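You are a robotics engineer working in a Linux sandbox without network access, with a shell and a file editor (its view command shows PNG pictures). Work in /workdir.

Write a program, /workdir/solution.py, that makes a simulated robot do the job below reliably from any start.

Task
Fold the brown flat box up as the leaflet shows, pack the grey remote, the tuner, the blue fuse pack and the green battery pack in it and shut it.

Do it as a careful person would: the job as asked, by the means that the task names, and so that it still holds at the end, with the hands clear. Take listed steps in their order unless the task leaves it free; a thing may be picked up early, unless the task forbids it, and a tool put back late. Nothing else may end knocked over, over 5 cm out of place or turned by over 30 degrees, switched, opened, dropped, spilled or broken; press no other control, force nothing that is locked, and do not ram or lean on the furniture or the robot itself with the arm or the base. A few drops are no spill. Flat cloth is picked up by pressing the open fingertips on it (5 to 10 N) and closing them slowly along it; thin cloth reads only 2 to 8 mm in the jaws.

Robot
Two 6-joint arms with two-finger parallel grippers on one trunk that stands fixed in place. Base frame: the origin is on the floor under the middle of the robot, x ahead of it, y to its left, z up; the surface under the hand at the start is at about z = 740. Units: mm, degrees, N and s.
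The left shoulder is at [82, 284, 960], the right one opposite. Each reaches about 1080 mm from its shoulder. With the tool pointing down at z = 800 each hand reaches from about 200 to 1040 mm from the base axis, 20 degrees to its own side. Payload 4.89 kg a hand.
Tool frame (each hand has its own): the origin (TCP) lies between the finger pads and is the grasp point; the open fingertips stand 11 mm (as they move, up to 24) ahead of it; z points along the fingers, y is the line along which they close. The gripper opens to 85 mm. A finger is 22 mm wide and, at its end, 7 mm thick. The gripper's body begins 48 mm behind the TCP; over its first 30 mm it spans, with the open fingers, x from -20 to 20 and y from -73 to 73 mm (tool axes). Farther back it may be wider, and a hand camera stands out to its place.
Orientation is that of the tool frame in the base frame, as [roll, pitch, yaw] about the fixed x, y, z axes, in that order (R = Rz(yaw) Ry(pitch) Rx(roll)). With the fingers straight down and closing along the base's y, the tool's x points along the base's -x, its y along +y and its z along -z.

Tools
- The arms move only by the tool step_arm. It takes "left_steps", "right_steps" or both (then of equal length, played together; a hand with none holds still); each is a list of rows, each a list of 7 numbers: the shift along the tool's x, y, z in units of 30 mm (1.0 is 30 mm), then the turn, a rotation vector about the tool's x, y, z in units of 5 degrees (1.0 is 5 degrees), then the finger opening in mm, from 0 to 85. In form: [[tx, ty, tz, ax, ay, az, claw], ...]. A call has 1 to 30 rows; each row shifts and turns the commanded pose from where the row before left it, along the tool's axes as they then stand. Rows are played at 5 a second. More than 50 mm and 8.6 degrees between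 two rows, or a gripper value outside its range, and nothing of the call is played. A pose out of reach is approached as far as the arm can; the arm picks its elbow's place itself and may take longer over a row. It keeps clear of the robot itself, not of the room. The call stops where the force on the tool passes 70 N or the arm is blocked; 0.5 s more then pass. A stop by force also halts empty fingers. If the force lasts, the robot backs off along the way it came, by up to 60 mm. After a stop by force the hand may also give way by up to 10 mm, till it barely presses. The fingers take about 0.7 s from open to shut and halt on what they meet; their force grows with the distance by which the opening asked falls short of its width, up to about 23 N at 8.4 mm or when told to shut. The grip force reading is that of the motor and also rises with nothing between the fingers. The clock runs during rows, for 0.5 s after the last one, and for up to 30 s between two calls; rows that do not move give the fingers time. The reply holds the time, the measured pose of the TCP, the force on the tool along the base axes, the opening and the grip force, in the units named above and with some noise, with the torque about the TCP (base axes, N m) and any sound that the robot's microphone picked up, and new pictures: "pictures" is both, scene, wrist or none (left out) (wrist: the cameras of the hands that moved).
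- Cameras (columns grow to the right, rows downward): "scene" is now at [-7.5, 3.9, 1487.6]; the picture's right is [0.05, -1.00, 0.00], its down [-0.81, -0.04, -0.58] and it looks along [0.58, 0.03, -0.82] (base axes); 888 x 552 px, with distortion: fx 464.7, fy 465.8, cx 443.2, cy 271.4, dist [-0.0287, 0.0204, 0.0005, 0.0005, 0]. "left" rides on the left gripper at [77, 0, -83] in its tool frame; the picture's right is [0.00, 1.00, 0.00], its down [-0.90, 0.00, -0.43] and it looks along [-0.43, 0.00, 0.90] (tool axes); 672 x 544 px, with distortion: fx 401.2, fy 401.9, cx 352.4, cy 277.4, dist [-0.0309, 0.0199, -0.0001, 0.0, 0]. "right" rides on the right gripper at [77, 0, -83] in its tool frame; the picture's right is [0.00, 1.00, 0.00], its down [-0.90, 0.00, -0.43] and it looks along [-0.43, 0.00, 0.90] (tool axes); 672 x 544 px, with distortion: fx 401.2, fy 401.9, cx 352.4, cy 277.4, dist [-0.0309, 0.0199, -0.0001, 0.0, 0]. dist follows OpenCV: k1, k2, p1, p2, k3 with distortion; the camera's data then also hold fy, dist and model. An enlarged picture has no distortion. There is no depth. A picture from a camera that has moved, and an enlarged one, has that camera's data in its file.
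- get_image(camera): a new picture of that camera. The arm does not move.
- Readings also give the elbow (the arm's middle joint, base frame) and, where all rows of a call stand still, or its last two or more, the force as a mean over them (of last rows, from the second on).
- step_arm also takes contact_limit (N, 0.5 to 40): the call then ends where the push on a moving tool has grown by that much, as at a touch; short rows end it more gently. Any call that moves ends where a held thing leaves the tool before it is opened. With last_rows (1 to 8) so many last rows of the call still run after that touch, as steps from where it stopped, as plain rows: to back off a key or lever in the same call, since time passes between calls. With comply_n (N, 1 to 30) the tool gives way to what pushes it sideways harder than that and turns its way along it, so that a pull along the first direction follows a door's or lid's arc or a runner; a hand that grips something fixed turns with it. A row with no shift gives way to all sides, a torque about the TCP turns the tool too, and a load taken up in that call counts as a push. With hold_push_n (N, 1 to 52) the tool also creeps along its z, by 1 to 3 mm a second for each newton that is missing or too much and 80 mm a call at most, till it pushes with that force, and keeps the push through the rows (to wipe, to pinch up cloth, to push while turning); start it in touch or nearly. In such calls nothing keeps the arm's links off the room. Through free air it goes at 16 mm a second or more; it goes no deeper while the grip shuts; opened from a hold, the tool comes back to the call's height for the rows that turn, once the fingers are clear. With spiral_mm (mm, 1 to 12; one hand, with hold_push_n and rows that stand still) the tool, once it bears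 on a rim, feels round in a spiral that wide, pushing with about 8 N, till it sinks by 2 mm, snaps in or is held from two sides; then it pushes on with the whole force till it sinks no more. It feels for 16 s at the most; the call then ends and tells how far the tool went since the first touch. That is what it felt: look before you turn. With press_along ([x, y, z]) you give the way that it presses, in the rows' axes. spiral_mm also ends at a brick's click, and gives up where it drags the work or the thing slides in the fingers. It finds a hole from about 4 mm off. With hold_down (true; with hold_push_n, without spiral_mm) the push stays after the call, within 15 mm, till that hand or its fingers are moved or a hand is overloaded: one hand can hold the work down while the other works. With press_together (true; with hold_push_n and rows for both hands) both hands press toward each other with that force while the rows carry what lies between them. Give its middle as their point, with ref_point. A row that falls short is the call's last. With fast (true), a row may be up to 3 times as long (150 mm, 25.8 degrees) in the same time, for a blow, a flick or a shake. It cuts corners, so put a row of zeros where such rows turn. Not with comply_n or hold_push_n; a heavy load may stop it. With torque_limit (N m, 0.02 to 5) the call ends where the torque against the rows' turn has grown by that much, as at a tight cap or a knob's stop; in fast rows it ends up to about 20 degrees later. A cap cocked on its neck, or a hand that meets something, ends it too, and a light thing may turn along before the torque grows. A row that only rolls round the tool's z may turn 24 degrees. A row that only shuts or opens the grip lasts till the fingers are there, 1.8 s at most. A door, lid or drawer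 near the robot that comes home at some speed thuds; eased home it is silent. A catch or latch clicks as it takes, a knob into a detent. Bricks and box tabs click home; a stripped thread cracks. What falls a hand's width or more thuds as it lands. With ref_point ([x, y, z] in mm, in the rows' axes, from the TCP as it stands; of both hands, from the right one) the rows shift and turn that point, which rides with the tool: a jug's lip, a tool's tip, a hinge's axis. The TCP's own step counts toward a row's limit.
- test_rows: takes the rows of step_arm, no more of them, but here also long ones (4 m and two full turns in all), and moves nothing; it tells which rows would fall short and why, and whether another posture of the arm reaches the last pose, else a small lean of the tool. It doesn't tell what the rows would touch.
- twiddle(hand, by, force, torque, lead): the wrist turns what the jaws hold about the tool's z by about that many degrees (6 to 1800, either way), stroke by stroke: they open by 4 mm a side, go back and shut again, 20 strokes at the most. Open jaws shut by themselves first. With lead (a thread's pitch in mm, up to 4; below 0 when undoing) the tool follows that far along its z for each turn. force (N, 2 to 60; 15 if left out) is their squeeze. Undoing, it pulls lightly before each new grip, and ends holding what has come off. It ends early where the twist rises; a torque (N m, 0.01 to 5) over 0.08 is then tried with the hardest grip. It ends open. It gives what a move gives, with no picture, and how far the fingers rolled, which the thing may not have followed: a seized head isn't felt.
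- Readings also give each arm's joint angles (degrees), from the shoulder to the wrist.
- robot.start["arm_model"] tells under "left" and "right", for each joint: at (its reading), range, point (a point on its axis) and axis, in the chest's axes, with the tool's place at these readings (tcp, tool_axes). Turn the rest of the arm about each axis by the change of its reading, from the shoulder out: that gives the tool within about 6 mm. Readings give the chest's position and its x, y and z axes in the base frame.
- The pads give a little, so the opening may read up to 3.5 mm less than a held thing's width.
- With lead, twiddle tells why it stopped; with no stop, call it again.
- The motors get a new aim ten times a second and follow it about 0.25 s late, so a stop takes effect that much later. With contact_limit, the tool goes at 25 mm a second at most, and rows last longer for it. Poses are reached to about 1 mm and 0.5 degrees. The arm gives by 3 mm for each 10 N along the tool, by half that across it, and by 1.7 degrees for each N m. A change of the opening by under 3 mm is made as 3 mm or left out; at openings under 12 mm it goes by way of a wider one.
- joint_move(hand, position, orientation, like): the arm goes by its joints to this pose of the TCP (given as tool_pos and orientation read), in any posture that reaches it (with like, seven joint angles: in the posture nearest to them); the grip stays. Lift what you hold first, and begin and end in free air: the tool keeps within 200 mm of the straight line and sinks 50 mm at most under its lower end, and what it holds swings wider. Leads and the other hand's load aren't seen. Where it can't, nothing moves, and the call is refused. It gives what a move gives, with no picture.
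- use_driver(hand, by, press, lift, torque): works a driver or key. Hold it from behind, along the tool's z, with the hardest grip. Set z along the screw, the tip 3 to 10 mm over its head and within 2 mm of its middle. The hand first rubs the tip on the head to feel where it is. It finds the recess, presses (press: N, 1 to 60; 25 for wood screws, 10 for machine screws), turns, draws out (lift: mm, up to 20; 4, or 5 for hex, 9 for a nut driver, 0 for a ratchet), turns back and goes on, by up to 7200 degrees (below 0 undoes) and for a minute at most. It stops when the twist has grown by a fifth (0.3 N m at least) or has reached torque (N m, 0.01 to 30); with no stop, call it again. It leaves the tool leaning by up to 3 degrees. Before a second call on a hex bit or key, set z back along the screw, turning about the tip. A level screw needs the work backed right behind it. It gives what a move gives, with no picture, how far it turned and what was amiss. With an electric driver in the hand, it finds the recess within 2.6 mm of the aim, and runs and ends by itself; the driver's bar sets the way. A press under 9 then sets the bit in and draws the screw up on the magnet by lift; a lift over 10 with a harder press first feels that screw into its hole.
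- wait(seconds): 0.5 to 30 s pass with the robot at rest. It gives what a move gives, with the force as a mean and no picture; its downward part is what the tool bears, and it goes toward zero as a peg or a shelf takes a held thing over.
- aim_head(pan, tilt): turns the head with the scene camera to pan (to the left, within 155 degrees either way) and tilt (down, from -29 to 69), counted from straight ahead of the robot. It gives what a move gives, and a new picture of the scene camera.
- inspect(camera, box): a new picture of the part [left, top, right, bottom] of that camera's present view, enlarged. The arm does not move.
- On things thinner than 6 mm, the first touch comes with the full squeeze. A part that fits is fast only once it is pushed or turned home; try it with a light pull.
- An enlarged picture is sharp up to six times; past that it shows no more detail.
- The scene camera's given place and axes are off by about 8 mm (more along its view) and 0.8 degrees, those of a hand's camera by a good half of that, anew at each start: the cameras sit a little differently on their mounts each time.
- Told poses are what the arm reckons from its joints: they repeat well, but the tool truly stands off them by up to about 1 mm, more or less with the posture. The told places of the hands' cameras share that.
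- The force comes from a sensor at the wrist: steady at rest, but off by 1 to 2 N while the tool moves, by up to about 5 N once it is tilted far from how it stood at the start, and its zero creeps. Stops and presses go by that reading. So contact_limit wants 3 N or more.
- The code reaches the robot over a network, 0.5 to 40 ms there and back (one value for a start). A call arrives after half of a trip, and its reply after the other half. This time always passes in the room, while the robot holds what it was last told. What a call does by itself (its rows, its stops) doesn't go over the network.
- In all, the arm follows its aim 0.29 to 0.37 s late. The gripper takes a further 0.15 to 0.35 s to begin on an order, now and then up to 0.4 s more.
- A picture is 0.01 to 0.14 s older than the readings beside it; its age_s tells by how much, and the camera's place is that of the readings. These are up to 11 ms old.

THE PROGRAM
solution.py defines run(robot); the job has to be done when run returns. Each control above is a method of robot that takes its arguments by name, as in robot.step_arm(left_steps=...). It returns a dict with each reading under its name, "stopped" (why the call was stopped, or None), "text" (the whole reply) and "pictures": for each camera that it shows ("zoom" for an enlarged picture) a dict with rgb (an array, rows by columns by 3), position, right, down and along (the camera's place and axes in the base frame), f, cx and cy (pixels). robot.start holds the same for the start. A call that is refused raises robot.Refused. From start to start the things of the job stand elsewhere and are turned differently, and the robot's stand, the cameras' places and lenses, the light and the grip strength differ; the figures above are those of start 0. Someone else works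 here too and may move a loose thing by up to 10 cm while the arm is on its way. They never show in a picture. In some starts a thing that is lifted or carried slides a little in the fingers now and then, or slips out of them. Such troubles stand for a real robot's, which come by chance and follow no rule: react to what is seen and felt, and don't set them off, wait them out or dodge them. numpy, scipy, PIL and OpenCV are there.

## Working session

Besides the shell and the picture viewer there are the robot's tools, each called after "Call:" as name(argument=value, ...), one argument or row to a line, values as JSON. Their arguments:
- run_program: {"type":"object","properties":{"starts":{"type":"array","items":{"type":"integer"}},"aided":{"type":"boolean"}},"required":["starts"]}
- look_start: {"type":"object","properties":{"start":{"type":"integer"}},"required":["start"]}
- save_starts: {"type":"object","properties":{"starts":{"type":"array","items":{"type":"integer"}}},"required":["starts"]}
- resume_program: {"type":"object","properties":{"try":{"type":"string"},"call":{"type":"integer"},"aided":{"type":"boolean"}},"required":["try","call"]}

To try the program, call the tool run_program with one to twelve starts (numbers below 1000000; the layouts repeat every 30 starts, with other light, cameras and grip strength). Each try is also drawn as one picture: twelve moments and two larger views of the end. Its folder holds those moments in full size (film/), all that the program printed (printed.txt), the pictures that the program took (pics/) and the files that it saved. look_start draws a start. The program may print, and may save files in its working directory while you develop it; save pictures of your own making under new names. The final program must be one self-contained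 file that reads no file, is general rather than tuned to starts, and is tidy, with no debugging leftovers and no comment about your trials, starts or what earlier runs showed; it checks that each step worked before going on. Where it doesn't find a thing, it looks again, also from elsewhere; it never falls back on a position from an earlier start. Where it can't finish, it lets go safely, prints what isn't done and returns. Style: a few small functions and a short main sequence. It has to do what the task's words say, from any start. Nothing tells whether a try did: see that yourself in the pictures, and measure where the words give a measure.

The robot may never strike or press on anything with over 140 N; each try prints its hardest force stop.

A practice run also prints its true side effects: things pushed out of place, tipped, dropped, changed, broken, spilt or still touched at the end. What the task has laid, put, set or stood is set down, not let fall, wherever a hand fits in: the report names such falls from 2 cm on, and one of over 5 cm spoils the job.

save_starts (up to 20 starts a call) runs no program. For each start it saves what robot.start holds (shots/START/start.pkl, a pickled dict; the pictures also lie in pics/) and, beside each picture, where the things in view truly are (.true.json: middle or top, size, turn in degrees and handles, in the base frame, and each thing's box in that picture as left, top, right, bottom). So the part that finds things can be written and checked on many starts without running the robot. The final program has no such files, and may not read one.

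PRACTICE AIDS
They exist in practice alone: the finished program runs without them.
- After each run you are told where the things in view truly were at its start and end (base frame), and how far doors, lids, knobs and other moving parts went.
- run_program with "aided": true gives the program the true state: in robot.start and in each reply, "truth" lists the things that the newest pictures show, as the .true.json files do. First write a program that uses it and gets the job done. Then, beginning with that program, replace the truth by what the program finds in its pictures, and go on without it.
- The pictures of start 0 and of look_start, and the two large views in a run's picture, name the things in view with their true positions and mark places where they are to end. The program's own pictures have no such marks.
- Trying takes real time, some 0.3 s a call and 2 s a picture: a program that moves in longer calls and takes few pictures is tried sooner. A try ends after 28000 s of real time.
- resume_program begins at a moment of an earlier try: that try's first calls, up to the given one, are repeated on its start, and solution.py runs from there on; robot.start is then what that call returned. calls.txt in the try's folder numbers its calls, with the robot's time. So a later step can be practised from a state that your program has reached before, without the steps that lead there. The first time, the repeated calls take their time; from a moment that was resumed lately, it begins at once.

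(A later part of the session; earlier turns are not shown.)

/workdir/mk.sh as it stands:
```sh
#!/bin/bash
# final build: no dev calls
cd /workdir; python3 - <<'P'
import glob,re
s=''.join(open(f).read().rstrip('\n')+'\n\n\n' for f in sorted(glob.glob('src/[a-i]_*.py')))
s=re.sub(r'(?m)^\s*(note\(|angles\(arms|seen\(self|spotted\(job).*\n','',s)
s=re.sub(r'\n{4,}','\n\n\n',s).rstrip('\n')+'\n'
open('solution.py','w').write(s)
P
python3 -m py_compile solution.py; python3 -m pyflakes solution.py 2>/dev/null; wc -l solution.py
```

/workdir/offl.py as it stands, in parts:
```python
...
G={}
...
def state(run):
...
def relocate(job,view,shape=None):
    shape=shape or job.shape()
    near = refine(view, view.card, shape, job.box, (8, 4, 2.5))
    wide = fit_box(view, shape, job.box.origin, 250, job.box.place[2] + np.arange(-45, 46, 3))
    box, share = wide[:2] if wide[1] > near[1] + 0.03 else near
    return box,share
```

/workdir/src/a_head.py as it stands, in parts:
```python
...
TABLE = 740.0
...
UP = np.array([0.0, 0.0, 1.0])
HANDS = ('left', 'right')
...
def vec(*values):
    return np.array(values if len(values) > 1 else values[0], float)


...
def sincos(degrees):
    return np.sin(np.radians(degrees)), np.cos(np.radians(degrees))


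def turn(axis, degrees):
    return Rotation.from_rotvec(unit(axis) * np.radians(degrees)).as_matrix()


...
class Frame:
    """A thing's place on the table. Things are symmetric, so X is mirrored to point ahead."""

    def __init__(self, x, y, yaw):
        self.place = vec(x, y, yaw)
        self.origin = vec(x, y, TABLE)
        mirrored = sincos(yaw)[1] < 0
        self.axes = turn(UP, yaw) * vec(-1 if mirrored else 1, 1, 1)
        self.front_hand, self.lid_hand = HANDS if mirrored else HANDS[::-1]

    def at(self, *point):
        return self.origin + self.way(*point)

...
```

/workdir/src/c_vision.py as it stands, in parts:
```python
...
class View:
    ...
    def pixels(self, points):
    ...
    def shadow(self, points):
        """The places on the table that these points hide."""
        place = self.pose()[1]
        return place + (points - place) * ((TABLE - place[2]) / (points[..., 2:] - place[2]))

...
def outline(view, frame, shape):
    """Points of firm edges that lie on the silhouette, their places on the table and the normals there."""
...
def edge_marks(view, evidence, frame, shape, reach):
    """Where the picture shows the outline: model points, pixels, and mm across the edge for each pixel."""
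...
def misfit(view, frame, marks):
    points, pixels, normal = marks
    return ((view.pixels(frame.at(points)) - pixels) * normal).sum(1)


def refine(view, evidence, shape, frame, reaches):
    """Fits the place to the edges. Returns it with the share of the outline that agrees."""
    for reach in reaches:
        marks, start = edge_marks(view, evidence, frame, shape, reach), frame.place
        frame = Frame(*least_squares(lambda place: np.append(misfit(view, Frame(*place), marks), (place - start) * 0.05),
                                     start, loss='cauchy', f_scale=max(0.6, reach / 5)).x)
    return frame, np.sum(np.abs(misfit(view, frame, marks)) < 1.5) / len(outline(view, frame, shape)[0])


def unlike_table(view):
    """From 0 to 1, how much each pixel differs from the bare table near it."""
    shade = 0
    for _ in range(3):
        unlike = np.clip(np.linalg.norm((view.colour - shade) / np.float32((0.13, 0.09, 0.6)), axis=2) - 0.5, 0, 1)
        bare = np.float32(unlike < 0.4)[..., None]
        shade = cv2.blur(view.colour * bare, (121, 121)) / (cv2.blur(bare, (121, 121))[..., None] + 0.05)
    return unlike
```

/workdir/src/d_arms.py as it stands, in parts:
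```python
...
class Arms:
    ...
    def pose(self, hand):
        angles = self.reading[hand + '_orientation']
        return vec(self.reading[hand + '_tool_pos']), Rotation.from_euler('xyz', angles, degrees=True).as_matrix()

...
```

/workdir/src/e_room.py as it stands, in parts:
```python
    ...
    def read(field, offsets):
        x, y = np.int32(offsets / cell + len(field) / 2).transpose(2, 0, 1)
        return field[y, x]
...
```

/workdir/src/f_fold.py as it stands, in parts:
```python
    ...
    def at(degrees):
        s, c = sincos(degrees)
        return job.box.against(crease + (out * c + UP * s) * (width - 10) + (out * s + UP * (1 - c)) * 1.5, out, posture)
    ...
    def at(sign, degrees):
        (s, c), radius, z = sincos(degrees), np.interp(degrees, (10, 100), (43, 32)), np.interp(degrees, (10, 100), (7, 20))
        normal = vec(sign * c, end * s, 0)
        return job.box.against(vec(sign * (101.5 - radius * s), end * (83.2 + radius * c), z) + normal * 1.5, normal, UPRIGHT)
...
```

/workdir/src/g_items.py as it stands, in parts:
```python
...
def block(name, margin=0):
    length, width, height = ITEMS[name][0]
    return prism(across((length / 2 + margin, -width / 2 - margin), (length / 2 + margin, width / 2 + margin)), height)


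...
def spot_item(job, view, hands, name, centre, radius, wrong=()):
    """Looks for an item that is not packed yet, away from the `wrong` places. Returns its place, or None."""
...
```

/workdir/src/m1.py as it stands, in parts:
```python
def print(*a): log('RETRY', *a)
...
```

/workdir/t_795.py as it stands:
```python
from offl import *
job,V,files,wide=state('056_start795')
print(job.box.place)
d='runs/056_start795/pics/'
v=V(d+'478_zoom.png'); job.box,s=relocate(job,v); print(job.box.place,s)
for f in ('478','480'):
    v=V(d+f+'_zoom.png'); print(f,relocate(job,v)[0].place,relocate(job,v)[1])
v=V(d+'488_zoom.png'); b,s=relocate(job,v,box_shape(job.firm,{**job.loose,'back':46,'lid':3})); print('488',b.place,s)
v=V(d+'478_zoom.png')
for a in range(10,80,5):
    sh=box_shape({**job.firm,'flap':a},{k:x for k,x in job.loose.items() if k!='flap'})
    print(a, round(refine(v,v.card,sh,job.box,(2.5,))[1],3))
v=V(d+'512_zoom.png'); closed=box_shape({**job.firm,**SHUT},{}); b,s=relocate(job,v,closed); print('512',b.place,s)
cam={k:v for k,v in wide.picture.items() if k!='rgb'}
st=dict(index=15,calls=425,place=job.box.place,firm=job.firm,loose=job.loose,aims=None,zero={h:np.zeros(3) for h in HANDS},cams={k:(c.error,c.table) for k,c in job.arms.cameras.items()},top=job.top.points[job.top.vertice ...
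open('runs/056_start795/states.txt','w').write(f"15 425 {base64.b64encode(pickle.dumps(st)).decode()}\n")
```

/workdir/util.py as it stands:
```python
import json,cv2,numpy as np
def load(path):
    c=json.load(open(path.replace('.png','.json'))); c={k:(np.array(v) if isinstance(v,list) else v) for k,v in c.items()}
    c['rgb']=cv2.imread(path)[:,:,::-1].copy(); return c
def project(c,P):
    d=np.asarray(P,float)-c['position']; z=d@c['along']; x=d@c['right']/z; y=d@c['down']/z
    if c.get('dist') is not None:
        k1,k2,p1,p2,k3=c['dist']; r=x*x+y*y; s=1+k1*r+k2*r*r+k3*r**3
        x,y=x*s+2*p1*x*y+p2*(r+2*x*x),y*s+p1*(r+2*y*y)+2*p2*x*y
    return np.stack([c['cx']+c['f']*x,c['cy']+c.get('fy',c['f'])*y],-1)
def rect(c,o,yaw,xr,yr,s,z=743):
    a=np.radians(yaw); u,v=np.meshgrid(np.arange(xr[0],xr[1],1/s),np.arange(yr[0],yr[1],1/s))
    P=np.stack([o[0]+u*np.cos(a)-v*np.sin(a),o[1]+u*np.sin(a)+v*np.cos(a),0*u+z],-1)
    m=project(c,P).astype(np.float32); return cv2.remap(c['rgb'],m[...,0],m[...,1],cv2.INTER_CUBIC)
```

Call:
run_program(
  starts=[795,664,601,209],
  aided=true,
)

```text
start 795: the program ran to its end; ended at 784 s after 485 calls; force stops 0; side effects: none; picture: runs/058_start795/film.png
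truly, at the start (base frame, mm): brown flat box middle [610.0, 147.0, 741.0], turned -20.0 degrees; grey remote middle [866.0, -223.0, 749.0], turned 91.0 degrees; brown flat box inside top [610.0, 149.0, 743.0], turned -20.0 degrees; tuner middle [689.0, -325.0, 748.0], turned 151.0 degrees; blue fuse pack middle [560.0, 527.0, 751.0], turned 9.0 degrees; green battery pack middle [699.0, 569.0, 749.0], turned 154.0 degrees; brown flat box left back ear middle [529.0, 293.0, 741.0], turned to 0.0 degrees (shut 90.0, open 0.0); brown flat box left lid wing middle [575.0, 393.0, 741.0], turned to 0.0 degrees (shut 90.0, open 0.0); brown flat box inner wall middle [554.0, -8.0, 741.0], turned to -0.0 degrees (shut 90.0, open 0.0); brown flat box wall top middle [563.0, 17.0, 741.0], turned to -0.0 degrees (shut 90.0, open 0.0); brown flat box front wall middle [572.0, 43.0, 741.0], turned to -0.0 degrees (shut 90.0, open 0.0); brown flat box left side middle [492.0, 190.0, 741.0], turned to 0.0 degrees (shut 90.0, open 0.0); brown flat box right front ear middle [690.0, -1.0, 741.0], turned to -0.0 degrees (shut 90.0, open 0.0); brown flat box back wall middle [647.0, 251.0, 741.0], turned to -0.0 degrees (shut 90.0, open 0.0); brown flat box lid middle [683.0, 350.0, 741.0], turned to 0.0 degrees (shut 90.0, open 0.0); brown flat box left front ear middle [454.0, 84.0, 741.0], turned to -0.0 degrees (shut 90.0, open 0.0)
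truly, at the end (base frame, mm): brown flat box middle [572.0, 121.0, 741.0], turned -22.0 degrees; grey remote middle [623.0, 112.0, 752.0], turned 157.0 degrees; brown flat box inside top [573.0, 123.0, 743.0], turned -22.0 degrees; tuner middle [525.0, 109.0, 751.0], turned 67.0 degrees; blue fuse pack middle [536.0, 181.0, 754.0], turned -114.0 degrees; green battery pack middle [584.0, 161.0, 752.0], turned 68.0 degrees; brown flat box left back ear middle [534.0, 227.0, 766.0], turned to 89.4 degrees (shut 90.0, open 0.0); brown flat box back wall middle [605.0, 203.0, 766.0], turned to 87.4 degrees (shut 90.0, open 0.0); brown flat box lid middle [575.0, 128.0, 789.0], turned to 93.0 degrees (shut 90.0, open 0.0); brown flat box right back ear middle [673.0, 171.0, 766.0], turned to 89.4 degrees (shut 90.0, open 0.0); brown flat box left lid wing middle [484.0, 162.0, 770.0], turned to 89.9 degrees (shut 90.0, open 0.0); brown flat box left side middle [478.0, 160.0, 766.0], turned to 89.3 degrees (shut 90.0, open 0.0); brown flat box right lid wing middle [663.0, 89.0, 770.0], turned to 92.2 degrees (shut 90.0, open 0.0); brown flat box right side middle [666.0, 83.0, 766.0], turned to 89.3 degrees (shut 90.0, open 0.0); brown flat box wall top middle [540.0, 44.0, 790.0], turned to 90.0 degrees (shut 90.0, open 0.0); brown flat box lid flap middle [544.0, 52.0, 769.0], turned to 86.6 degrees (shut 90.0, open 0.0)
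truly, parts that move: brown flat box left back ear turns from 90 (shut) to 0 (open) degrees: 0 at the start, -56.7 to 170.4 on the way, 89.4 at the end; brown flat box left lid wing turns from 90 (shut) to 0 (open) degrees: 0 at the start, 0 to 167.1 on the way, 89.9 at the end; brown flat box inner wall turns from 90 (shut) to 0 (open) degrees: -0 at the start, -0 to 124.4 on the way, 89.1 at the end; brown flat box wall top turns from 90 (shut) to 0 (open) degrees: -0 at the start, -0 to 91.7 on the way, 90 at the end; brown flat box front wall turns from 90 (shut) to 0 (open) degrees: -0 at the start, -0.1 to 91.5 on the way, 89.4 at the end; brown flat box left side turns from 90 (shut) to 0 (open) degrees: 0 at the start, 0 to 154 on the way, 89.3 at the end; brown flat box right front ear turns from 90 (shut) to 0 (open) degrees: -0 at the start, -40.2 to 148.2 on the way, 89.6 at the end; brown flat box back wall turns from 90 (shut) to 0 (open) degrees: -0 at the start, -1.6 to 90.7 on the way, 87.4 at the end

start 664: the program ran to its end; ended at 713 s after 432 calls; force stops 0; side effects: none; picture: runs/058_start664/film.png
truly, at the start (base frame, mm): brown flat box middle [650.0, 23.0, 741.0], turned 24.0 degrees; grey remote middle [672.0, -320.0, 749.0], turned 105.0 degrees; brown flat box inside top [649.0, 25.0, 743.0], turned 24.0 degrees; tuner middle [827.0, -205.0, 748.0], turned 71.0 degrees; blue fuse pack middle [655.0, 405.0, 751.0], turned -113.0 degrees; green battery pack middle [865.0, 396.0, 749.0], turned -62.0 degrees; brown flat box right lid wing middle [666.0, 271.0, 741.0], turned to 0.0 degrees (shut 90.0, open 0.0); brown flat box lid flap middle [520.0, 313.0, 741.0], turned to 0.0 degrees (shut 90.0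, open 0.0); brown flat box left front ear middle [582.0, -131.0, 741.0], turned to -0.0 degrees (shut 90.0, open 0.0); brown flat box lid middle [562.0, 221.0, 741.0], turned to -0.0 degrees (shut 90.0, open 0.0); brown flat box right back ear middle [720.0, 175.0, 741.0], turned to 0.0 degrees (shut 90.0, open 0.0); brown flat box inner wall middle [718.0, -127.0, 741.0], turned to -0.0 degrees (shut 90.0, open 0.0); brown flat box wall top middle [707.0, -103.0, 741.0], turned to -0.0 degrees (shut 90.0, open 0.0); brown flat box front wall middle [695.0, -78.0, 741.0], turned to -0.0 degrees (shut 90.0, open 0.0); brown flat box left side middle [535.0, -28.0, 741.0], turned to 0.0 degrees (shut 90.0, open 0.0); brown flat box back wall middle [605.0, 124.0, 741.0], turned to -0.0 degrees (shut 90.0, open 0.0)
truly, at the end (base frame, mm): brown flat box middle [653.0, 15.0, 741.0], turned 24.0 degrees; grey remote middle [694.0, 43.0, 752.0], turned -156.0 degrees; brown flat box inside top [652.0, 16.0, 743.0], turned 24.0 degrees; tuner middle [628.0, -29.0, 751.0], turned 114.0 degrees; blue fuse pack middle [585.0, 29.0, 754.0], turned -67.0 degrees; green battery pack middle [633.0, 47.0, 752.0], turned -66.0 degrees; brown flat box right back ear middle [688.0, 121.0, 766.0], turned to 89.4 degrees (shut 90.0, open 0.0); brown flat box back wall middle [617.0, 95.0, 766.0], turned to 87.4 degrees (shut 90.0, open 0.0); brown flat box left front ear middle [620.0, -91.0, 766.0], turned to 89.6 degrees (shut 90.0, open 0.0); brown flat box wall top middle [686.0, -62.0, 789.0], turned to 92.7 degrees (shut 90.0, open 0.0); brown flat box left back ear middle [551.0, 61.0, 766.0], turned to 89.8 degrees (shut 90.0, open 0.0); brown flat box front wall middle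 [687.0, -65.0, 766.0], turned to 89.4 degrees (shut 90.0, open 0.0); brown flat box inner wall middle [685.0, -58.0, 766.0], turned to 86.5 degrees (shut 90.0, open 0.0); brown flat box lid flap middle [683.0, -54.0, 768.0], turned to 86.6 degrees (shut 90.0, open 0.0); brown flat box lid middle [650.0, 21.0, 789.0], turned to 93.1 degrees (shut 90.0, open 0.0); brown flat box left side middle [559.0, -26.0, 766.0], turned to 89.7 degrees (shut 90.0, open 0.0)
truly, parts that move: brown flat box right lid wing turns from 90 (shut) to 0 (open) degrees: 0 at the start, 0 to 169 on the way, 95.6 at the end; brown flat box lid flap turns from 90 (shut) to 0 (open) degrees: 0 at the start, 0 to 122.6 on the way, 86.6 at the end; brown flat box left front ear turns from 90 (shut) to 0 (open) degrees: -0 at the start, -57.8 to 147.2 on the way, 89.6 at the end; brown flat box lid turns from 90 (shut) to 0 (open) degrees: -0 at the start, -2 to 93.1 on the way, 93.1 at the end; brown flat box right back ear turns from 90 (shut) to 0 (open) degrees: 0 at the start, -51 to 168.3 on the way, 89.4 at the end; brown flat box inner wall turns from 90 (shut) to 0 (open) degrees: -0 at the start, -0 to 125.1 on the way, 86.5 at the end; brown flat box wall top turns from 90 (shut) to 0 (open) degrees: -0 at the start, -0.3 to 94 on the way, 92.7 at the end; brown flat box front wall turns from 90 (shut) to 0 (open) degrees: -0 at the start, -0.1 to 91.7 on the way, 89.4 at the end

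start 601: the program ran to its end; ended at 757 s after 446 calls; force stops 0; side effects: none; picture: runs/058_start601/film.png
truly, at the start (base frame, mm): brown flat box middle [569.0, 18.0, 741.0], turned -8.0 degrees; grey remote middle [551.0, -241.0, 749.0], turned 0.0 degrees; brown flat box inside top [569.0, 20.0, 743.0], turned -8.0 degrees; tuner middle [760.0, -211.0, 748.0], turned 33.0 degrees; blue fuse pack middle [686.0, 387.0, 751.0], turned -179.0 degrees; green battery pack middle [791.0, 367.0, 749.0], turned -146.0 degrees; brown flat box inner wall middle [546.0, -146.0, 741.0], turned to -0.0 degrees (shut 90.0, open 0.0); brown flat box wall top middle [550.0, -119.0, 741.0], turned to -0.0 degrees (shut 90.0, open 0.0); brown flat box front wall middle [553.0, -92.0, 741.0], turned to -0.0 degrees (shut 90.0, open 0.0); brown flat box right front ear middle [677.0, -111.0, 741.0], turned to -0.0 degrees (shut 90.0, open 0.0); brown flat box left lid wing middle [485.0, 251.0, 741.0], turned to 0.0 degrees (shut 90.0, open 0.0); brown flat box lid flap middle [613.0, 332.0, 741.0], turned to 0.0 degrees (shut 90.0, open 0.0); brown flat box lid middle [599.0, 232.0, 741.0], turned to 0.0 degrees (shut 90.0, open 0.0); brown flat box left front ear middle [429.0, -76.0, 741.0], turned to -0.0 degrees (shut 90.0, open 0.0); brown flat box left back ear middle [460.0, 144.0, 741.0], turned to 0.0 degrees (shut 90.0, open 0.0); brown flat box back wall middle [584.0, 128.0, 741.0], turned to -0.0 degrees (shut 90.0, open 0.0)
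truly, at the end (base frame, mm): brown flat box middle [550.0, 24.0, 741.0], turned -8.0 degrees; grey remote middle [603.0, 28.0, 752.0], turned -10.0 degrees; brown flat box inside top [550.0, 26.0, 743.0], turned -8.0 degrees; tuner middle [521.0, -3.0, 751.0], turned -98.0 degrees; blue fuse pack middle [501.0, 71.0, 754.0], turned 80.0 degrees; green battery pack middle [553.0, 66.0, 752.0], turned 81.0 degrees; brown flat box back wall middle [563.0, 111.0, 766.0], turned to 87.4 degrees (shut 90.0, open 0.0); brown flat box left back ear middle [488.0, 117.0, 766.0], turned to 89.6 degrees (shut 90.0, open 0.0); brown flat box right back ear middle [636.0, 96.0, 766.0], turned to 89.4 degrees (shut 90.0, open 0.0); brown flat box wall top middle [538.0, -59.0, 790.0], turned to 90.0 degrees (shut 90.0, open 0.0); brown flat box right front ear middle [609.0, -69.0, 766.0], turned to 89.6 degrees (shut 90.0, open 0.0); brown flat box front wall middle [537.0, -62.0, 766.0], turned to 89.4 degrees (shut 90.0, open 0.0); brown flat box inner wall middle [538.0, -55.0, 766.0], turned to 89.1 degrees (shut 90.0, open 0.0); brown flat box lid middle [551.0, 31.0, 789.0], turned to 93.2 degrees (shut 90.0, open 0.0); brown flat box lid flap middle [539.0, -50.0, 768.0], turned to 86.5 degrees (shut 90.0, open 0.0); brown flat box left front ear middle [466.0, -48.0, 766.0], turned to 89.6 degrees (shut 90.0, open 0.0)
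truly, parts that move: brown flat box inner wall turns from 90 (shut) to 0 (open) degrees: -0 at the start, -0 to 126.5 on the way, 89.1 at the end; brown flat box wall top turns from 90 (shut) to 0 (open) degrees: -0 at the start, -0 to 91.7 on the way, 90 at the end; brown flat box front wall turns from 90 (shut) to 0 (open) degrees: -0 at the start, -0.1 to 91.6 on the way, 89.4 at the end; brown flat box right front ear turns from 90 (shut) to 0 (open) degrees: -0 at the start, -39.4 to 146.9 on the way, 89.6 at the end; brown flat box left lid wing turns from 90 (shut) to 0 (open) degrees: 0 at the start, 0 to 169.8 on the way, 89.4 at the end; brown flat box lid flap turns from 90 (shut) to 0 (open) degrees: 0 at the start, 0 to 115.2 on the way, 86.5 at the end; brown flat box lid turns from 90 (shut) to 0 (open) degrees: 0 at the start, -2.1 to 93.2 on the way, 93.2 at the end; brown flat box left front ear turns from 90 (shut) to 0 (open) degrees: -0 at the start, -61.9 to 144.2 on the way, 89.6 at the end

start 209: the program ran to its end; ended at 748 s after 457 calls; force stops 0; side effects: none; picture: runs/058_start209/film.png
truly, at the start (base frame, mm): brown flat box middle [575.0, 186.0, 741.0], turned 173.0 degrees; grey remote middle [506.0, -333.0, 749.0], turned 71.0 degrees; brown flat box inside top [575.0, 184.0, 743.0], turned 173.0 degrees; tuner middle [629.0, -284.0, 748.0], turned 144.0 degrees; blue fuse pack middle [806.0, 391.0, 751.0], turned 175.0 degrees; green battery pack middle [583.0, 510.0, 749.0], turned -5.0 degrees; brown flat box lid flap middle [538.0, -129.0, 741.0], turned to 0.0 degrees (shut 90.0, open 0.0); brown flat box lid middle [550.0, -29.0, 741.0], turned to 0.0 degrees (shut 90.0, open 0.0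); brown flat box inner wall middle [594.0, 350.0, 741.0], turned to -0.0 degrees (shut 90.0, open 0.0); brown flat box left lid wing middle [664.0, -46.0, 741.0], turned to 0.0 degrees (shut 90.0, open 0.0); brown flat box right lid wing middle [434.0, -19.0, 741.0], turned to 0.0 degrees (shut 90.0, open 0.0); brown flat box wall top middle [591.0, 323.0, 741.0], turned to -0.0 degrees (shut 90.0, open 0.0); brown flat box front wall middle [588.0, 296.0, 741.0], turned to -0.0 degrees (shut 90.0, open 0.0); brown flat box back wall middle [562.0, 76.0, 741.0], turned to -0.0 degrees (shut 90.0, open 0.0); brown flat box right front ear middle [463.0, 312.0, 741.0], turned to -0.0 degrees (shut 90.0, open 0.0); brown flat box left front ear middle [713.0, 283.0, 741.0], turned to -0.0 degrees (shut 90.0, open 0.0)
truly, at the end (base frame, mm): brown flat box middle [562.0, 192.0, 741.0], turned 175.0 degrees; grey remote middle [612.0, 173.0, 752.0], turned 176.0 degrees; brown flat box inside top [562.0, 190.0, 743.0], turned 175.0 degrees; tuner middle [523.0, 225.0, 751.0], turned 85.0 degrees; blue fuse pack middle [504.0, 159.0, 754.0], turned 84.0 degrees; green battery pack middle [555.0, 154.0, 752.0], turned -95.0 degrees; brown flat box wall top middle [569.0, 275.0, 789.0], turned to 90.8 degrees (shut 90.0, open 0.0); brown flat box lid flap middle [569.0, 267.0, 768.0], turned to 86.6 degrees (shut 90.0, open 0.0); brown flat box front wall middle [570.0, 279.0, 766.0], turned to 89.4 degrees (shut 90.0, open 0.0); brown flat box inner wall middle [569.0, 272.0, 766.0], turned to 88.4 degrees (shut 90.0, open 0.0); brown flat box lid middle [561.0, 185.0, 789.0], turned to 93.1 degrees (shut 90.0, open 0.0); brown flat box left lid wing middle [657.0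, 179.0, 770.0], turned to 94.7 degrees (shut 90.0, open 0.0); brown flat box right lid wing middle [465.0, 197.0, 770.0], turned to 89.9 degrees (shut 90.0, open 0.0); brown flat box left side middle [663.0, 183.0, 766.0], turned to 89.4 degrees (shut 90.0, open 0.0); brown flat box right side middle [461.0, 201.0, 766.0], turned to 89.4 degrees (shut 90.0, open 0.0); brown flat box back wall middle [554.0, 105.0, 766.0], turned to 87.4 degrees (shut 90.0, open 0.0)
truly, parts that move: brown flat box lid flap turns from 90 (shut) to 0 (open) degrees: 0 at the start, 0 to 117.1 on the way, 86.6 at the end; brown flat box lid turns from 90 (shut) to 0 (open) degrees: 0 at the start, -2 to 93.1 on the way, 93.1 at the end; brown flat box inner wall turns from 90 (shut) to 0 (open) degrees: -0 at the start, -0 to 122.7 on the way, 88.4 at the end; brown flat box left lid wing turns from 90 (shut) to 0 (open) degrees: 0 at the start, 0 to 169 on the way, 94.7 at the end; brown flat box right lid wing turns from 90 (shut) to 0 (open) degrees: 0 at the start, 0 to 168.1 on the way, 89.9 at the end; brown flat box wall top turns from 90 (shut) to 0 (open) degrees: -0 at the start, -0 to 92.4 on the way, 90.8 at the end; brown flat box front wall turns from 90 (shut) to 0 (open) degrees: -0 at the start, -0.1 to 92 on the way, 89.4 at the end; brown flat box back wall turns from 90 (shut) to 0 (open) degrees: -0 at the start, -1.3 to 90.7 on the way, 87.4 at the end
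```

```bash
cd /workdir; for r in runs/058*; do echo $r; grep -E "RETRY|FAILED|STOP|^   (lifted #|ajar|stop|bent|let go|down #) " $r/log.txt | sed -E 's/gaps [0-9. ]+//; s/ (frwa|inwa|[LR]frea|[LR]baea|wato|[LR]si)=[0-9]+//g' | cut -c1-170; tail -6 $r/log.txt | grep card | tr '\n' ' '; echo; done
```

```text
runs/058_start209
   STOP 346 568.2 stopped in row 17 (right hand): the force on the tool changed by as much as was 
   STOP 364 599.3 stopped in row 17 (right hand): the force on the tool changed by as much as was 
   STOP 382 628.6 stopped in row 15 (left hand): the force on the tool changed by as much as was a
   STOP 397 650.9 stopped in row 7 (left hand): the held thing left the tool; the commanded pose i
   STOP 411 673.4 stopped in row 17 (left hand): the force on the tool changed by as much as was a
   ajar #438 R [ 0.  -0.4  1.7] L [-0.5  0.4 23.5] bawa=91 Lliwi=96 li=64 lifl=62 Rliwi=90 [562.0, 192.0, 741.0] 175.0 0
   stop #441 R [-0.1 -0.6  0.3] L [ 0.4 -0.8  0.2] bawa=90 Lliwi=96 li=65 lifl=62 [562.0, 192.0, 741.0] 175.0 0
   bent #444 R [-0.8 -4.6  0.3] L [0.5 5.  1.3] bawa=85 Lliwi=96 li=76 lifl=103 [562.0, 191.0, 741.0] 175.0 0
   let go #447 R [-0.3 -1.5  0.1] L [-0.1 -1.  -0.4] bawa=87 Lliwi=95 li=85 lifl=91 [562.0, 192.0, 741.0] 175.0 0
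   card 2975 0.0    card 2975 0.0    card 601 1.0 
runs/058_start601
   STOP 170 291.8 stopped in row 1 (right hand): the held thing left the tool; the commanded pose 
   STOP 171 294.0 stopped in row 4 (right hand): the held thing left the tool; the commanded pose 
   STOP 172 295.5 stopped in row 4 (right hand): the held thing left the tool; the commanded pose 
   STOP 175 300.3 stopped in row 1 (right hand): the held thing left the tool; the commanded pose 
   STOP 347 584.4 stopped in row 17 (right hand): the force on the tool changed by as much as was 
   STOP 365 618.5 stopped in row 17 (right hand): the force on the tool changed by as much as was 
   STOP 383 648.5 stopped in row 17 (left hand): the force on the tool changed by as much as was a
   STOP 401 680.8 stopped in row 17 (left hand): the force on the tool changed by as much as was a
   ajar #427 R [-1.3 -1.7 21.8] L [0.7 1.9 1.7] bawa=91 Lliwi=89 li=63 lifl=61 Rliwi=94 [550.0, 26.0, 741.0] -8.0 0
   stop #430 R [ 0.5 -0.1  1.1] L [0.5 1.1 0.4] bawa=90 li=65 lifl=62 [550.0, 26.0, 741.0] -8.0 0
   bent #433 R [ 0.5 -5.   2.3] L [0.5 6.9 0.3] bawa=86 li=75 lifl=105 [550.0, 26.0, 741.0] -8.0 0
   let go #436 R [0.4 0.3 0.6] L [0.7 1.3 0.2] bawa=87 li=85 lifl=91 [550.0, 24.0, 741.0] -8.0 0
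   card 2069 0.0    card 2071 0.0    card 550 1.0 
runs/058_start664
   STOP 172 287.8 stopped in row 1 (right hand): the held thing left the tool; the commanded pose 
   STOP 332 547.3 stopped in row 17 (right hand): the force on the tool changed by as much as was 
   STOP 350 577.4 stopped in row 17 (right hand): the force on the tool changed by as much as was 
   STOP 368 607.9 stopped in row 17 (left hand): the force on the tool changed by as much as was a
   STOP 386 638.2 stopped in row 15 (left hand): the force on the tool changed by as much as was a
   ajar #413 R [ 0.7 -2.1 22.4] L [-0.6  1.3  0.3] bawa=91 Lliwi=90 li=63 lifl=65 Rliwi=96 [652.0, 16.0, 741.0] 24.0 0
   stop #416 R [-0.2 -0.8  0.4] L [ 0.  -0.1 -0.9] bawa=90 li=64 lifl=68 [652.0, 16.0, 741.0] 24.0 0
   bent #419 R [ 0.2 -3.6  1.9] L [-1.8  3.5 -0.9] bawa=86 li=74 lifl=103 [652.0, 16.0, 741.0] 24.0 0
   let go #422 R [-0.5  0.3 -0.5] L [-0.3  0.8 -0.8] bawa=87 li=84 lifl=91 [652.0, 15.0, 741.0] 24.0 0
   card 3169 0.0    card 3169 0.0    card 624 1.0 
runs/058_start795
   STOP 198 316.7 stopped in row 1 (right hand): the held thing left the tool; the commanded pose 
   STOP 204 327.5 stopped in row 3 (right hand): the held thing left the tool; the commanded pose 
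   STOP 205 328.5 stopped in row 1 (right hand): the held thing left the tool; the commanded pose 
   STOP 370 591.0 stopped in row 17 (right hand): the force on the tool changed by as much as was 
   STOP 385 615.2 stopped in row 17 (right hand): the held thing left the tool; the commanded pose
   STOP 403 643.3 stopped in row 17 (right hand): the force on the tool changed by as much as was 
   STOP 421 676.8 stopped in row 17 (left hand): the force on the tool changed by as much as was a
   STOP 439 708.5 stopped in row 17 (left hand): the force on the tool changed by as much as was a
   ajar #466 R [-1.7 -2.1 22.1] L [0.1 1.3 1.2] bawa=91 Lliwi=90 li=63 lifl=56 Rliwi=93 [572.0, 121.0, 741.0] -22.0 0
   stop #469 R [-0.9 -0.9  2. ] L [-0.2  0.4 -0.7] bawa=89 li=67 lifl=57 [572.0, 121.0, 741.0] -22.0 0
   bent #472 R [-3.3 -6.6  3. ] L [ 2.1  5.2 -0.9] bawa=85 li=76 lifl=102 [573.0, 123.0, 741.0] -22.0 0
   let go #475 R [0.  0.3 0.7] L [ 0.1  0.9 -0.4] bawa=87 li=85 lifl=91 [572.0, 122.0, 741.0] -22.0 0
   card 1980 0.0    card 1980 0.0    card 590 1.0 
```

```bash
cd /workdir; cat runs/056_start601/printed.txt; ls runs/056_start601/pics | grep png | tr '\n' ' '; wc -l runs/056_start601/calls.txt
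```

```text
Trying again: the grey remote is not to be seen.
The box is folded, packed and shut.
000_left.png 000_right.png 000_scene.png 003_scene.png 004_scene.png 005_zoom.png 007_left.png 008_right.png 011_left.png 012_right.png 016_zoom.png 017_zoom.png 019_zoom.png 024_zoom.png 029_zoom.png 033_zoom.png 035_zoom.png 041_zoom.png 065_left.png 066_right.png 069_zoom.png 076_zoom.png 104_left.png 105_right.png 107_zoom.png 114_zoom.png 127_left.png 128_right.png 130_zoom.png 137_zoom.png 149_left.png 150_right.png 152_zoom.png 159_zoom.png 179_left.png 180_right.png 182_zoom.png 190_zoom.png 236_zoom.png 240_zoom.png 250_zoom.png 256_zoom.png 280_zoom.png 287_zoom.png 311_left.png 312_right.png 314_zoom.png 321_zoom.png 345_left.png 346_right.png 348_zoom.png 354_zoom.png 375_left.png 376_right.png 379_zoom.png 380_zoom.png 382_right.png 384_right.png 388_zoom.png 389_zoom.png 392_zoom.png 394_left.png 395_right.png 399_right.png 402_zoom.png 404_left.png 405_right.png 410_left.png 413_zoom.png 414_zoom.png 419_zoom.png 420_zoom.png 422_right.png 428_zoom.png 435_right.png 438_zoom.png 439_zoom.png 441_right.png 447_zoom.png 454_right.png 457_zoom.png 458_zoom.png 460_left.png 466_zoom.png 472_left.png 476_zoom.png 477_zoom.png 479_left.png 485_zoom.png 491_left.png 494_zoom.png 495_zoom.png 497_zoom.png 506_zoom.png 525_zoom.png 526_zoom.png 475 runs/056_start601/calls.txt
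```

```bash
cd /workdir; python3 - <<'P'
from PIL import Image
d='runs/056_start601/pics/'
ims=[Image.open(d+f+'.png') for f in ('380_zoom','382_right','384_right','399_right','420_zoom','422_right')]
o=Image.new('RGB',(1800,1000))
for k,i in enumerate(ims):
    i=i.copy(); i.thumbnail((600,500)); o.paste(i,((k%3)*600,(k//3)*500))
o.save('dev/f601.png')
P
```

```text
(no output)
```

View /workdir/dev/f601.png

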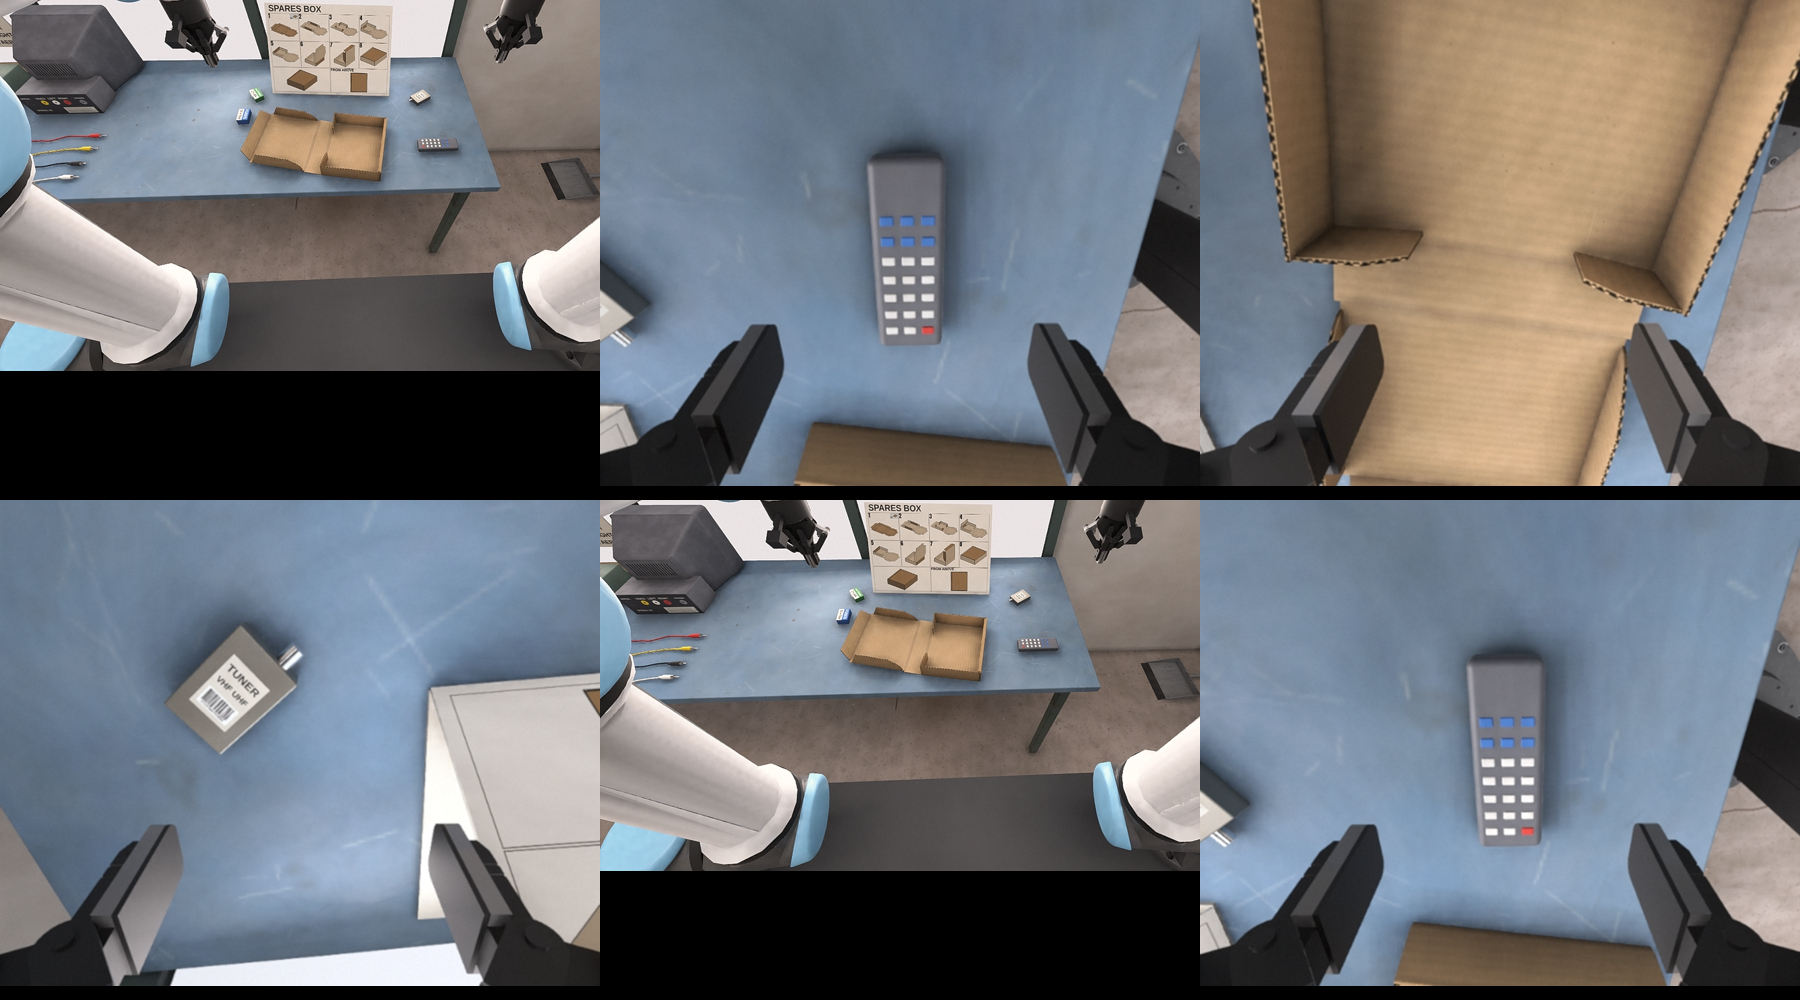

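```bash
cd /workdir; cat > t_601.py <<'P'
from offl import *
import offl
job,V,files,wide=state('056_start601')
d='runs/056_start601/pics/'
job.box,s=relocate(job,V(d+'379_zoom.png')); print(job.box.place,s)
G['spotted']=lambda job,name,place,score,share: print('   ',name,place.place.round(1),round(score,2),round(share,2))
outs=[]
for f in ('380_zoom','382_right','422_right','384_right','399_right'):
    v=V(d+f+'.png'); print(f)
    c=job.box.at(0,60,0) if 'zoom' in f else vec(560,-250,740) if f[:3] in('382','422') else v.shadow(v.pose()[1]+v.pose()[0][:,2]*100)
    p=spot_item(job,v,[], 'grey remote', c, 600 if 'zoom' in f else 150)
    warmth=v.colour[...,0]; thing=unlike_table(v)*np.clip((0.6 - warmth) / 0.12, 0, 1)
    if f[:3] in ('382','422'):
        im=np.uint8(np.dstack([thing]*3)*255).copy()
        if p is not None:
            for q in v.pixels(p.at(block('grey remote').reshape(-1,3))): cv2.circle(im,tuple(np.int32(q)),2,(0,0,255),-1)
        outs.append(im)
cv2.imwrite('dev/f601b.png',np.hstack(outs))
P
python3 t_601.py
```

```text
[544.79690129  16.92994611 350.94713139] 0.8596491228070176
380_zoom
    grey remote [ 550.2 -237.8   90. ] 0.69 0.26
382_right
    grey remote [ 548. -244.   90.] 0.84 0.17
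    grey remote [ 676.9 -127.3   63.9] 0.55 0.33
422_right
    grey remote [ 550.2 -245.4   90. ] 0.82 0.85
384_right
    grey remote [433.2 215.  113.1] 0.52 0.43
399_right
    grey remote [ 907.  -322.1  145.9] 0.55 0.34
```

View /workdir/dev/f601b.png

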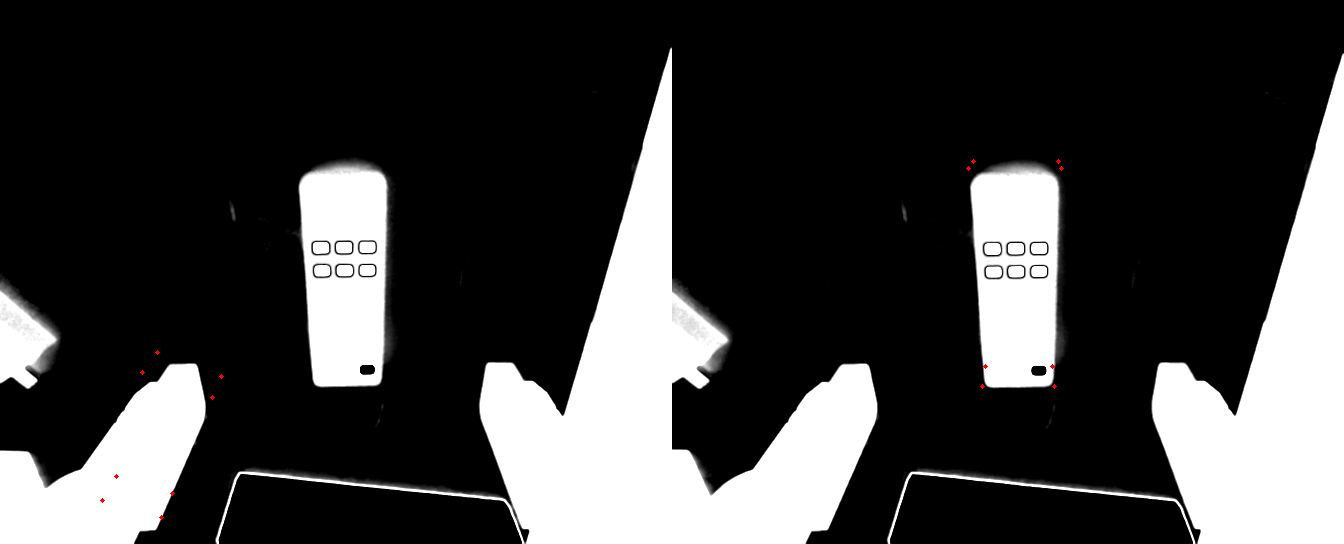

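```bash
cd /workdir; python3 - <<'P'
p='src/a_head.py'; s=open(p).read()
old=s[s.index("    def __init__(self, x, y, yaw):"):s.index("    def at(self, *point):")]
new='''    def __init__(self, x, y, yaw, mirrored=None):
        self.place = vec(x, y, yaw)
        self.origin = vec(x, y, TABLE)
        self.mirrored = sincos(yaw)[1] < 0 if mirrored is None else mirrored
        self.axes = turn(UP, yaw) * vec(-1 if self.mirrored else 1, 1, 1)
        self.front_hand, self.lid_hand = HANDS if self.mirrored else HANDS[::-1]

'''
s=s.replace(old,new); open(p,'w').write(s)
p='src/c_vision.py'; s=open(p).read()
old=s[s.index("def refine("):s.index("def unlike_table")]
new='''def refine(view, evidence, shape, frame, reaches):
    """Fits the place to the edges. Returns it with the share of the outline that agrees."""
    def misfits(place):
        return np.append(misfit(view, Frame(*place, frame.mirrored), marks), (place - frame.place) * 0.05)
    for reach in reaches:
        marks = edge_marks(view, evidence, frame, shape, reach)
        frame = Frame(*least_squares(misfits, frame.place, loss='cauchy', f_scale=max(0.6, reach / 5)).x, frame.mirrored)
    return frame, np.sum(np.abs(misfit(view, frame, marks)) < 1.5) / len(outline(view, frame, shape)[0])


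'''
s=s.replace(old,new); open(p,'w').write(s)
P
python3 t_601.py; python3 t_795.py | head -5
```

```text
[544.79690129  16.92994611 350.94713139] 0.8596491228070176
380_zoom
    grey remote [ 549.3 -235.2   90.1] 0.69 0.4
382_right
    grey remote [ 550.2 -245.3   90.8] 0.84 0.83
422_right
    grey remote [ 550.2 -245.3   90.6] 0.82 0.84
384_right
    grey remote [433.2 215.  113.1] 0.52 0.43
399_right
    grey remote [ 907.  -322.1  145.9] 0.55 0.34
[609.50460467 146.90292922 339.77931434]
[576.34615737 127.83441094 337.92820202] 0.8253012048192772
478 [576.40646723 127.87953023 337.89435481] 0.8493975903614458
480 [576.34307194 127.75716429 337.91000351] 0.8253012048192772
488 [576.90666392 125.23995211 337.86243499] 0.3541666666666667
```

```bash
cd /workdir; ./mk.sh; cp solution.py final_v3.py; diff final_v2.py final_v3.py | head -90; awk 'length>140' solution.py | head
```

```text
1179 solution.py
51c51
<     def __init__(self, x, y, yaw):
---
>     def __init__(self, x, y, yaw, mirrored=None):
54,56c54,56
<         mirrored = sincos(yaw)[1] < 0
<         self.axes = turn(UP, yaw) * vec(-1 if mirrored else 1, 1, 1)
<         self.front_hand, self.lid_hand = HANDS if mirrored else HANDS[::-1]
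---
>         self.mirrored = sincos(yaw)[1] < 0 if mirrored is None else mirrored
>         self.axes = turn(UP, yaw) * vec(-1 if self.mirrored else 1, 1, 1)
>         self.front_hand, self.lid_hand = HANDS if self.mirrored else HANDS[::-1]
266a267,268
>     def misfits(place):
>         return np.append(misfit(view, Frame(*place, frame.mirrored), marks), (place - frame.place) * 0.05)
268,270c270,271
<         marks, start = edge_marks(view, evidence, frame, shape, reach), frame.place
<         frame = Frame(*least_squares(lambda place: np.append(misfit(view, Frame(*place), marks), (place - start) * 0.05),
<                                      start, loss='cauchy', f_scale=max(0.6, reach / 5)).x)
---
>         marks = edge_marks(view, evidence, frame, shape, reach)
>         frame = Frame(*least_squares(misfits, frame.place, loss='cauchy', f_scale=max(0.6, reach / 5)).x, frame.mirrored)
830a832
>     """Creases the flap to stand steeply, or the fingertip that tucks it in would slide on it."""
835c837
<     fold_over(job, job.lid, *panel, 98, 0.5)
---
>     fold_over(job, job.lid, *panel, 122, 0.5)
837c839
<     job.confirm({'flap': 48})
---
>     job.confirm({'flap': 60})
1036a1039
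> TUNER = [(block('tuner', -6) + (*ITEMS['tuner'][2], 0), False)]
1088c1091
<               flap_point(box, 32, 40, 22), flap_point(box, 25, 54, 22), step=15, settle=1)
---
>               flap_point(box, 32, 48, 22), flap_point(box, 25, 63, 22), step=15, settle=1)
1093c1096
<     path = [flap_point(box, *pose) for pose in ((24, 64, 20), (23, 75, 17), (22, 86, 14), (21, 97, 12), (20, 108, 12))]
---
>     path = [flap_point(box, *pose) for pose in ((24, 72, 20), (23, 81, 17), (22, 90, 14), (21, 99, 12), (20, 108, 12))]
1116c1119
<     """Shuts the lid, and checks that no more card shows round the box than before (the leaflet has brown in it)."""
---
>     """Shuts the lid. It must hide the tuner, and no more card may show round the box than before (the leaflet is partly brown)."""
1131c1134
<     if not found or after > before + 0.03:
---
>     if not found or after > before + 0.03 or job.card_seen([view], TUNER, [], 0) < 0.5:
```

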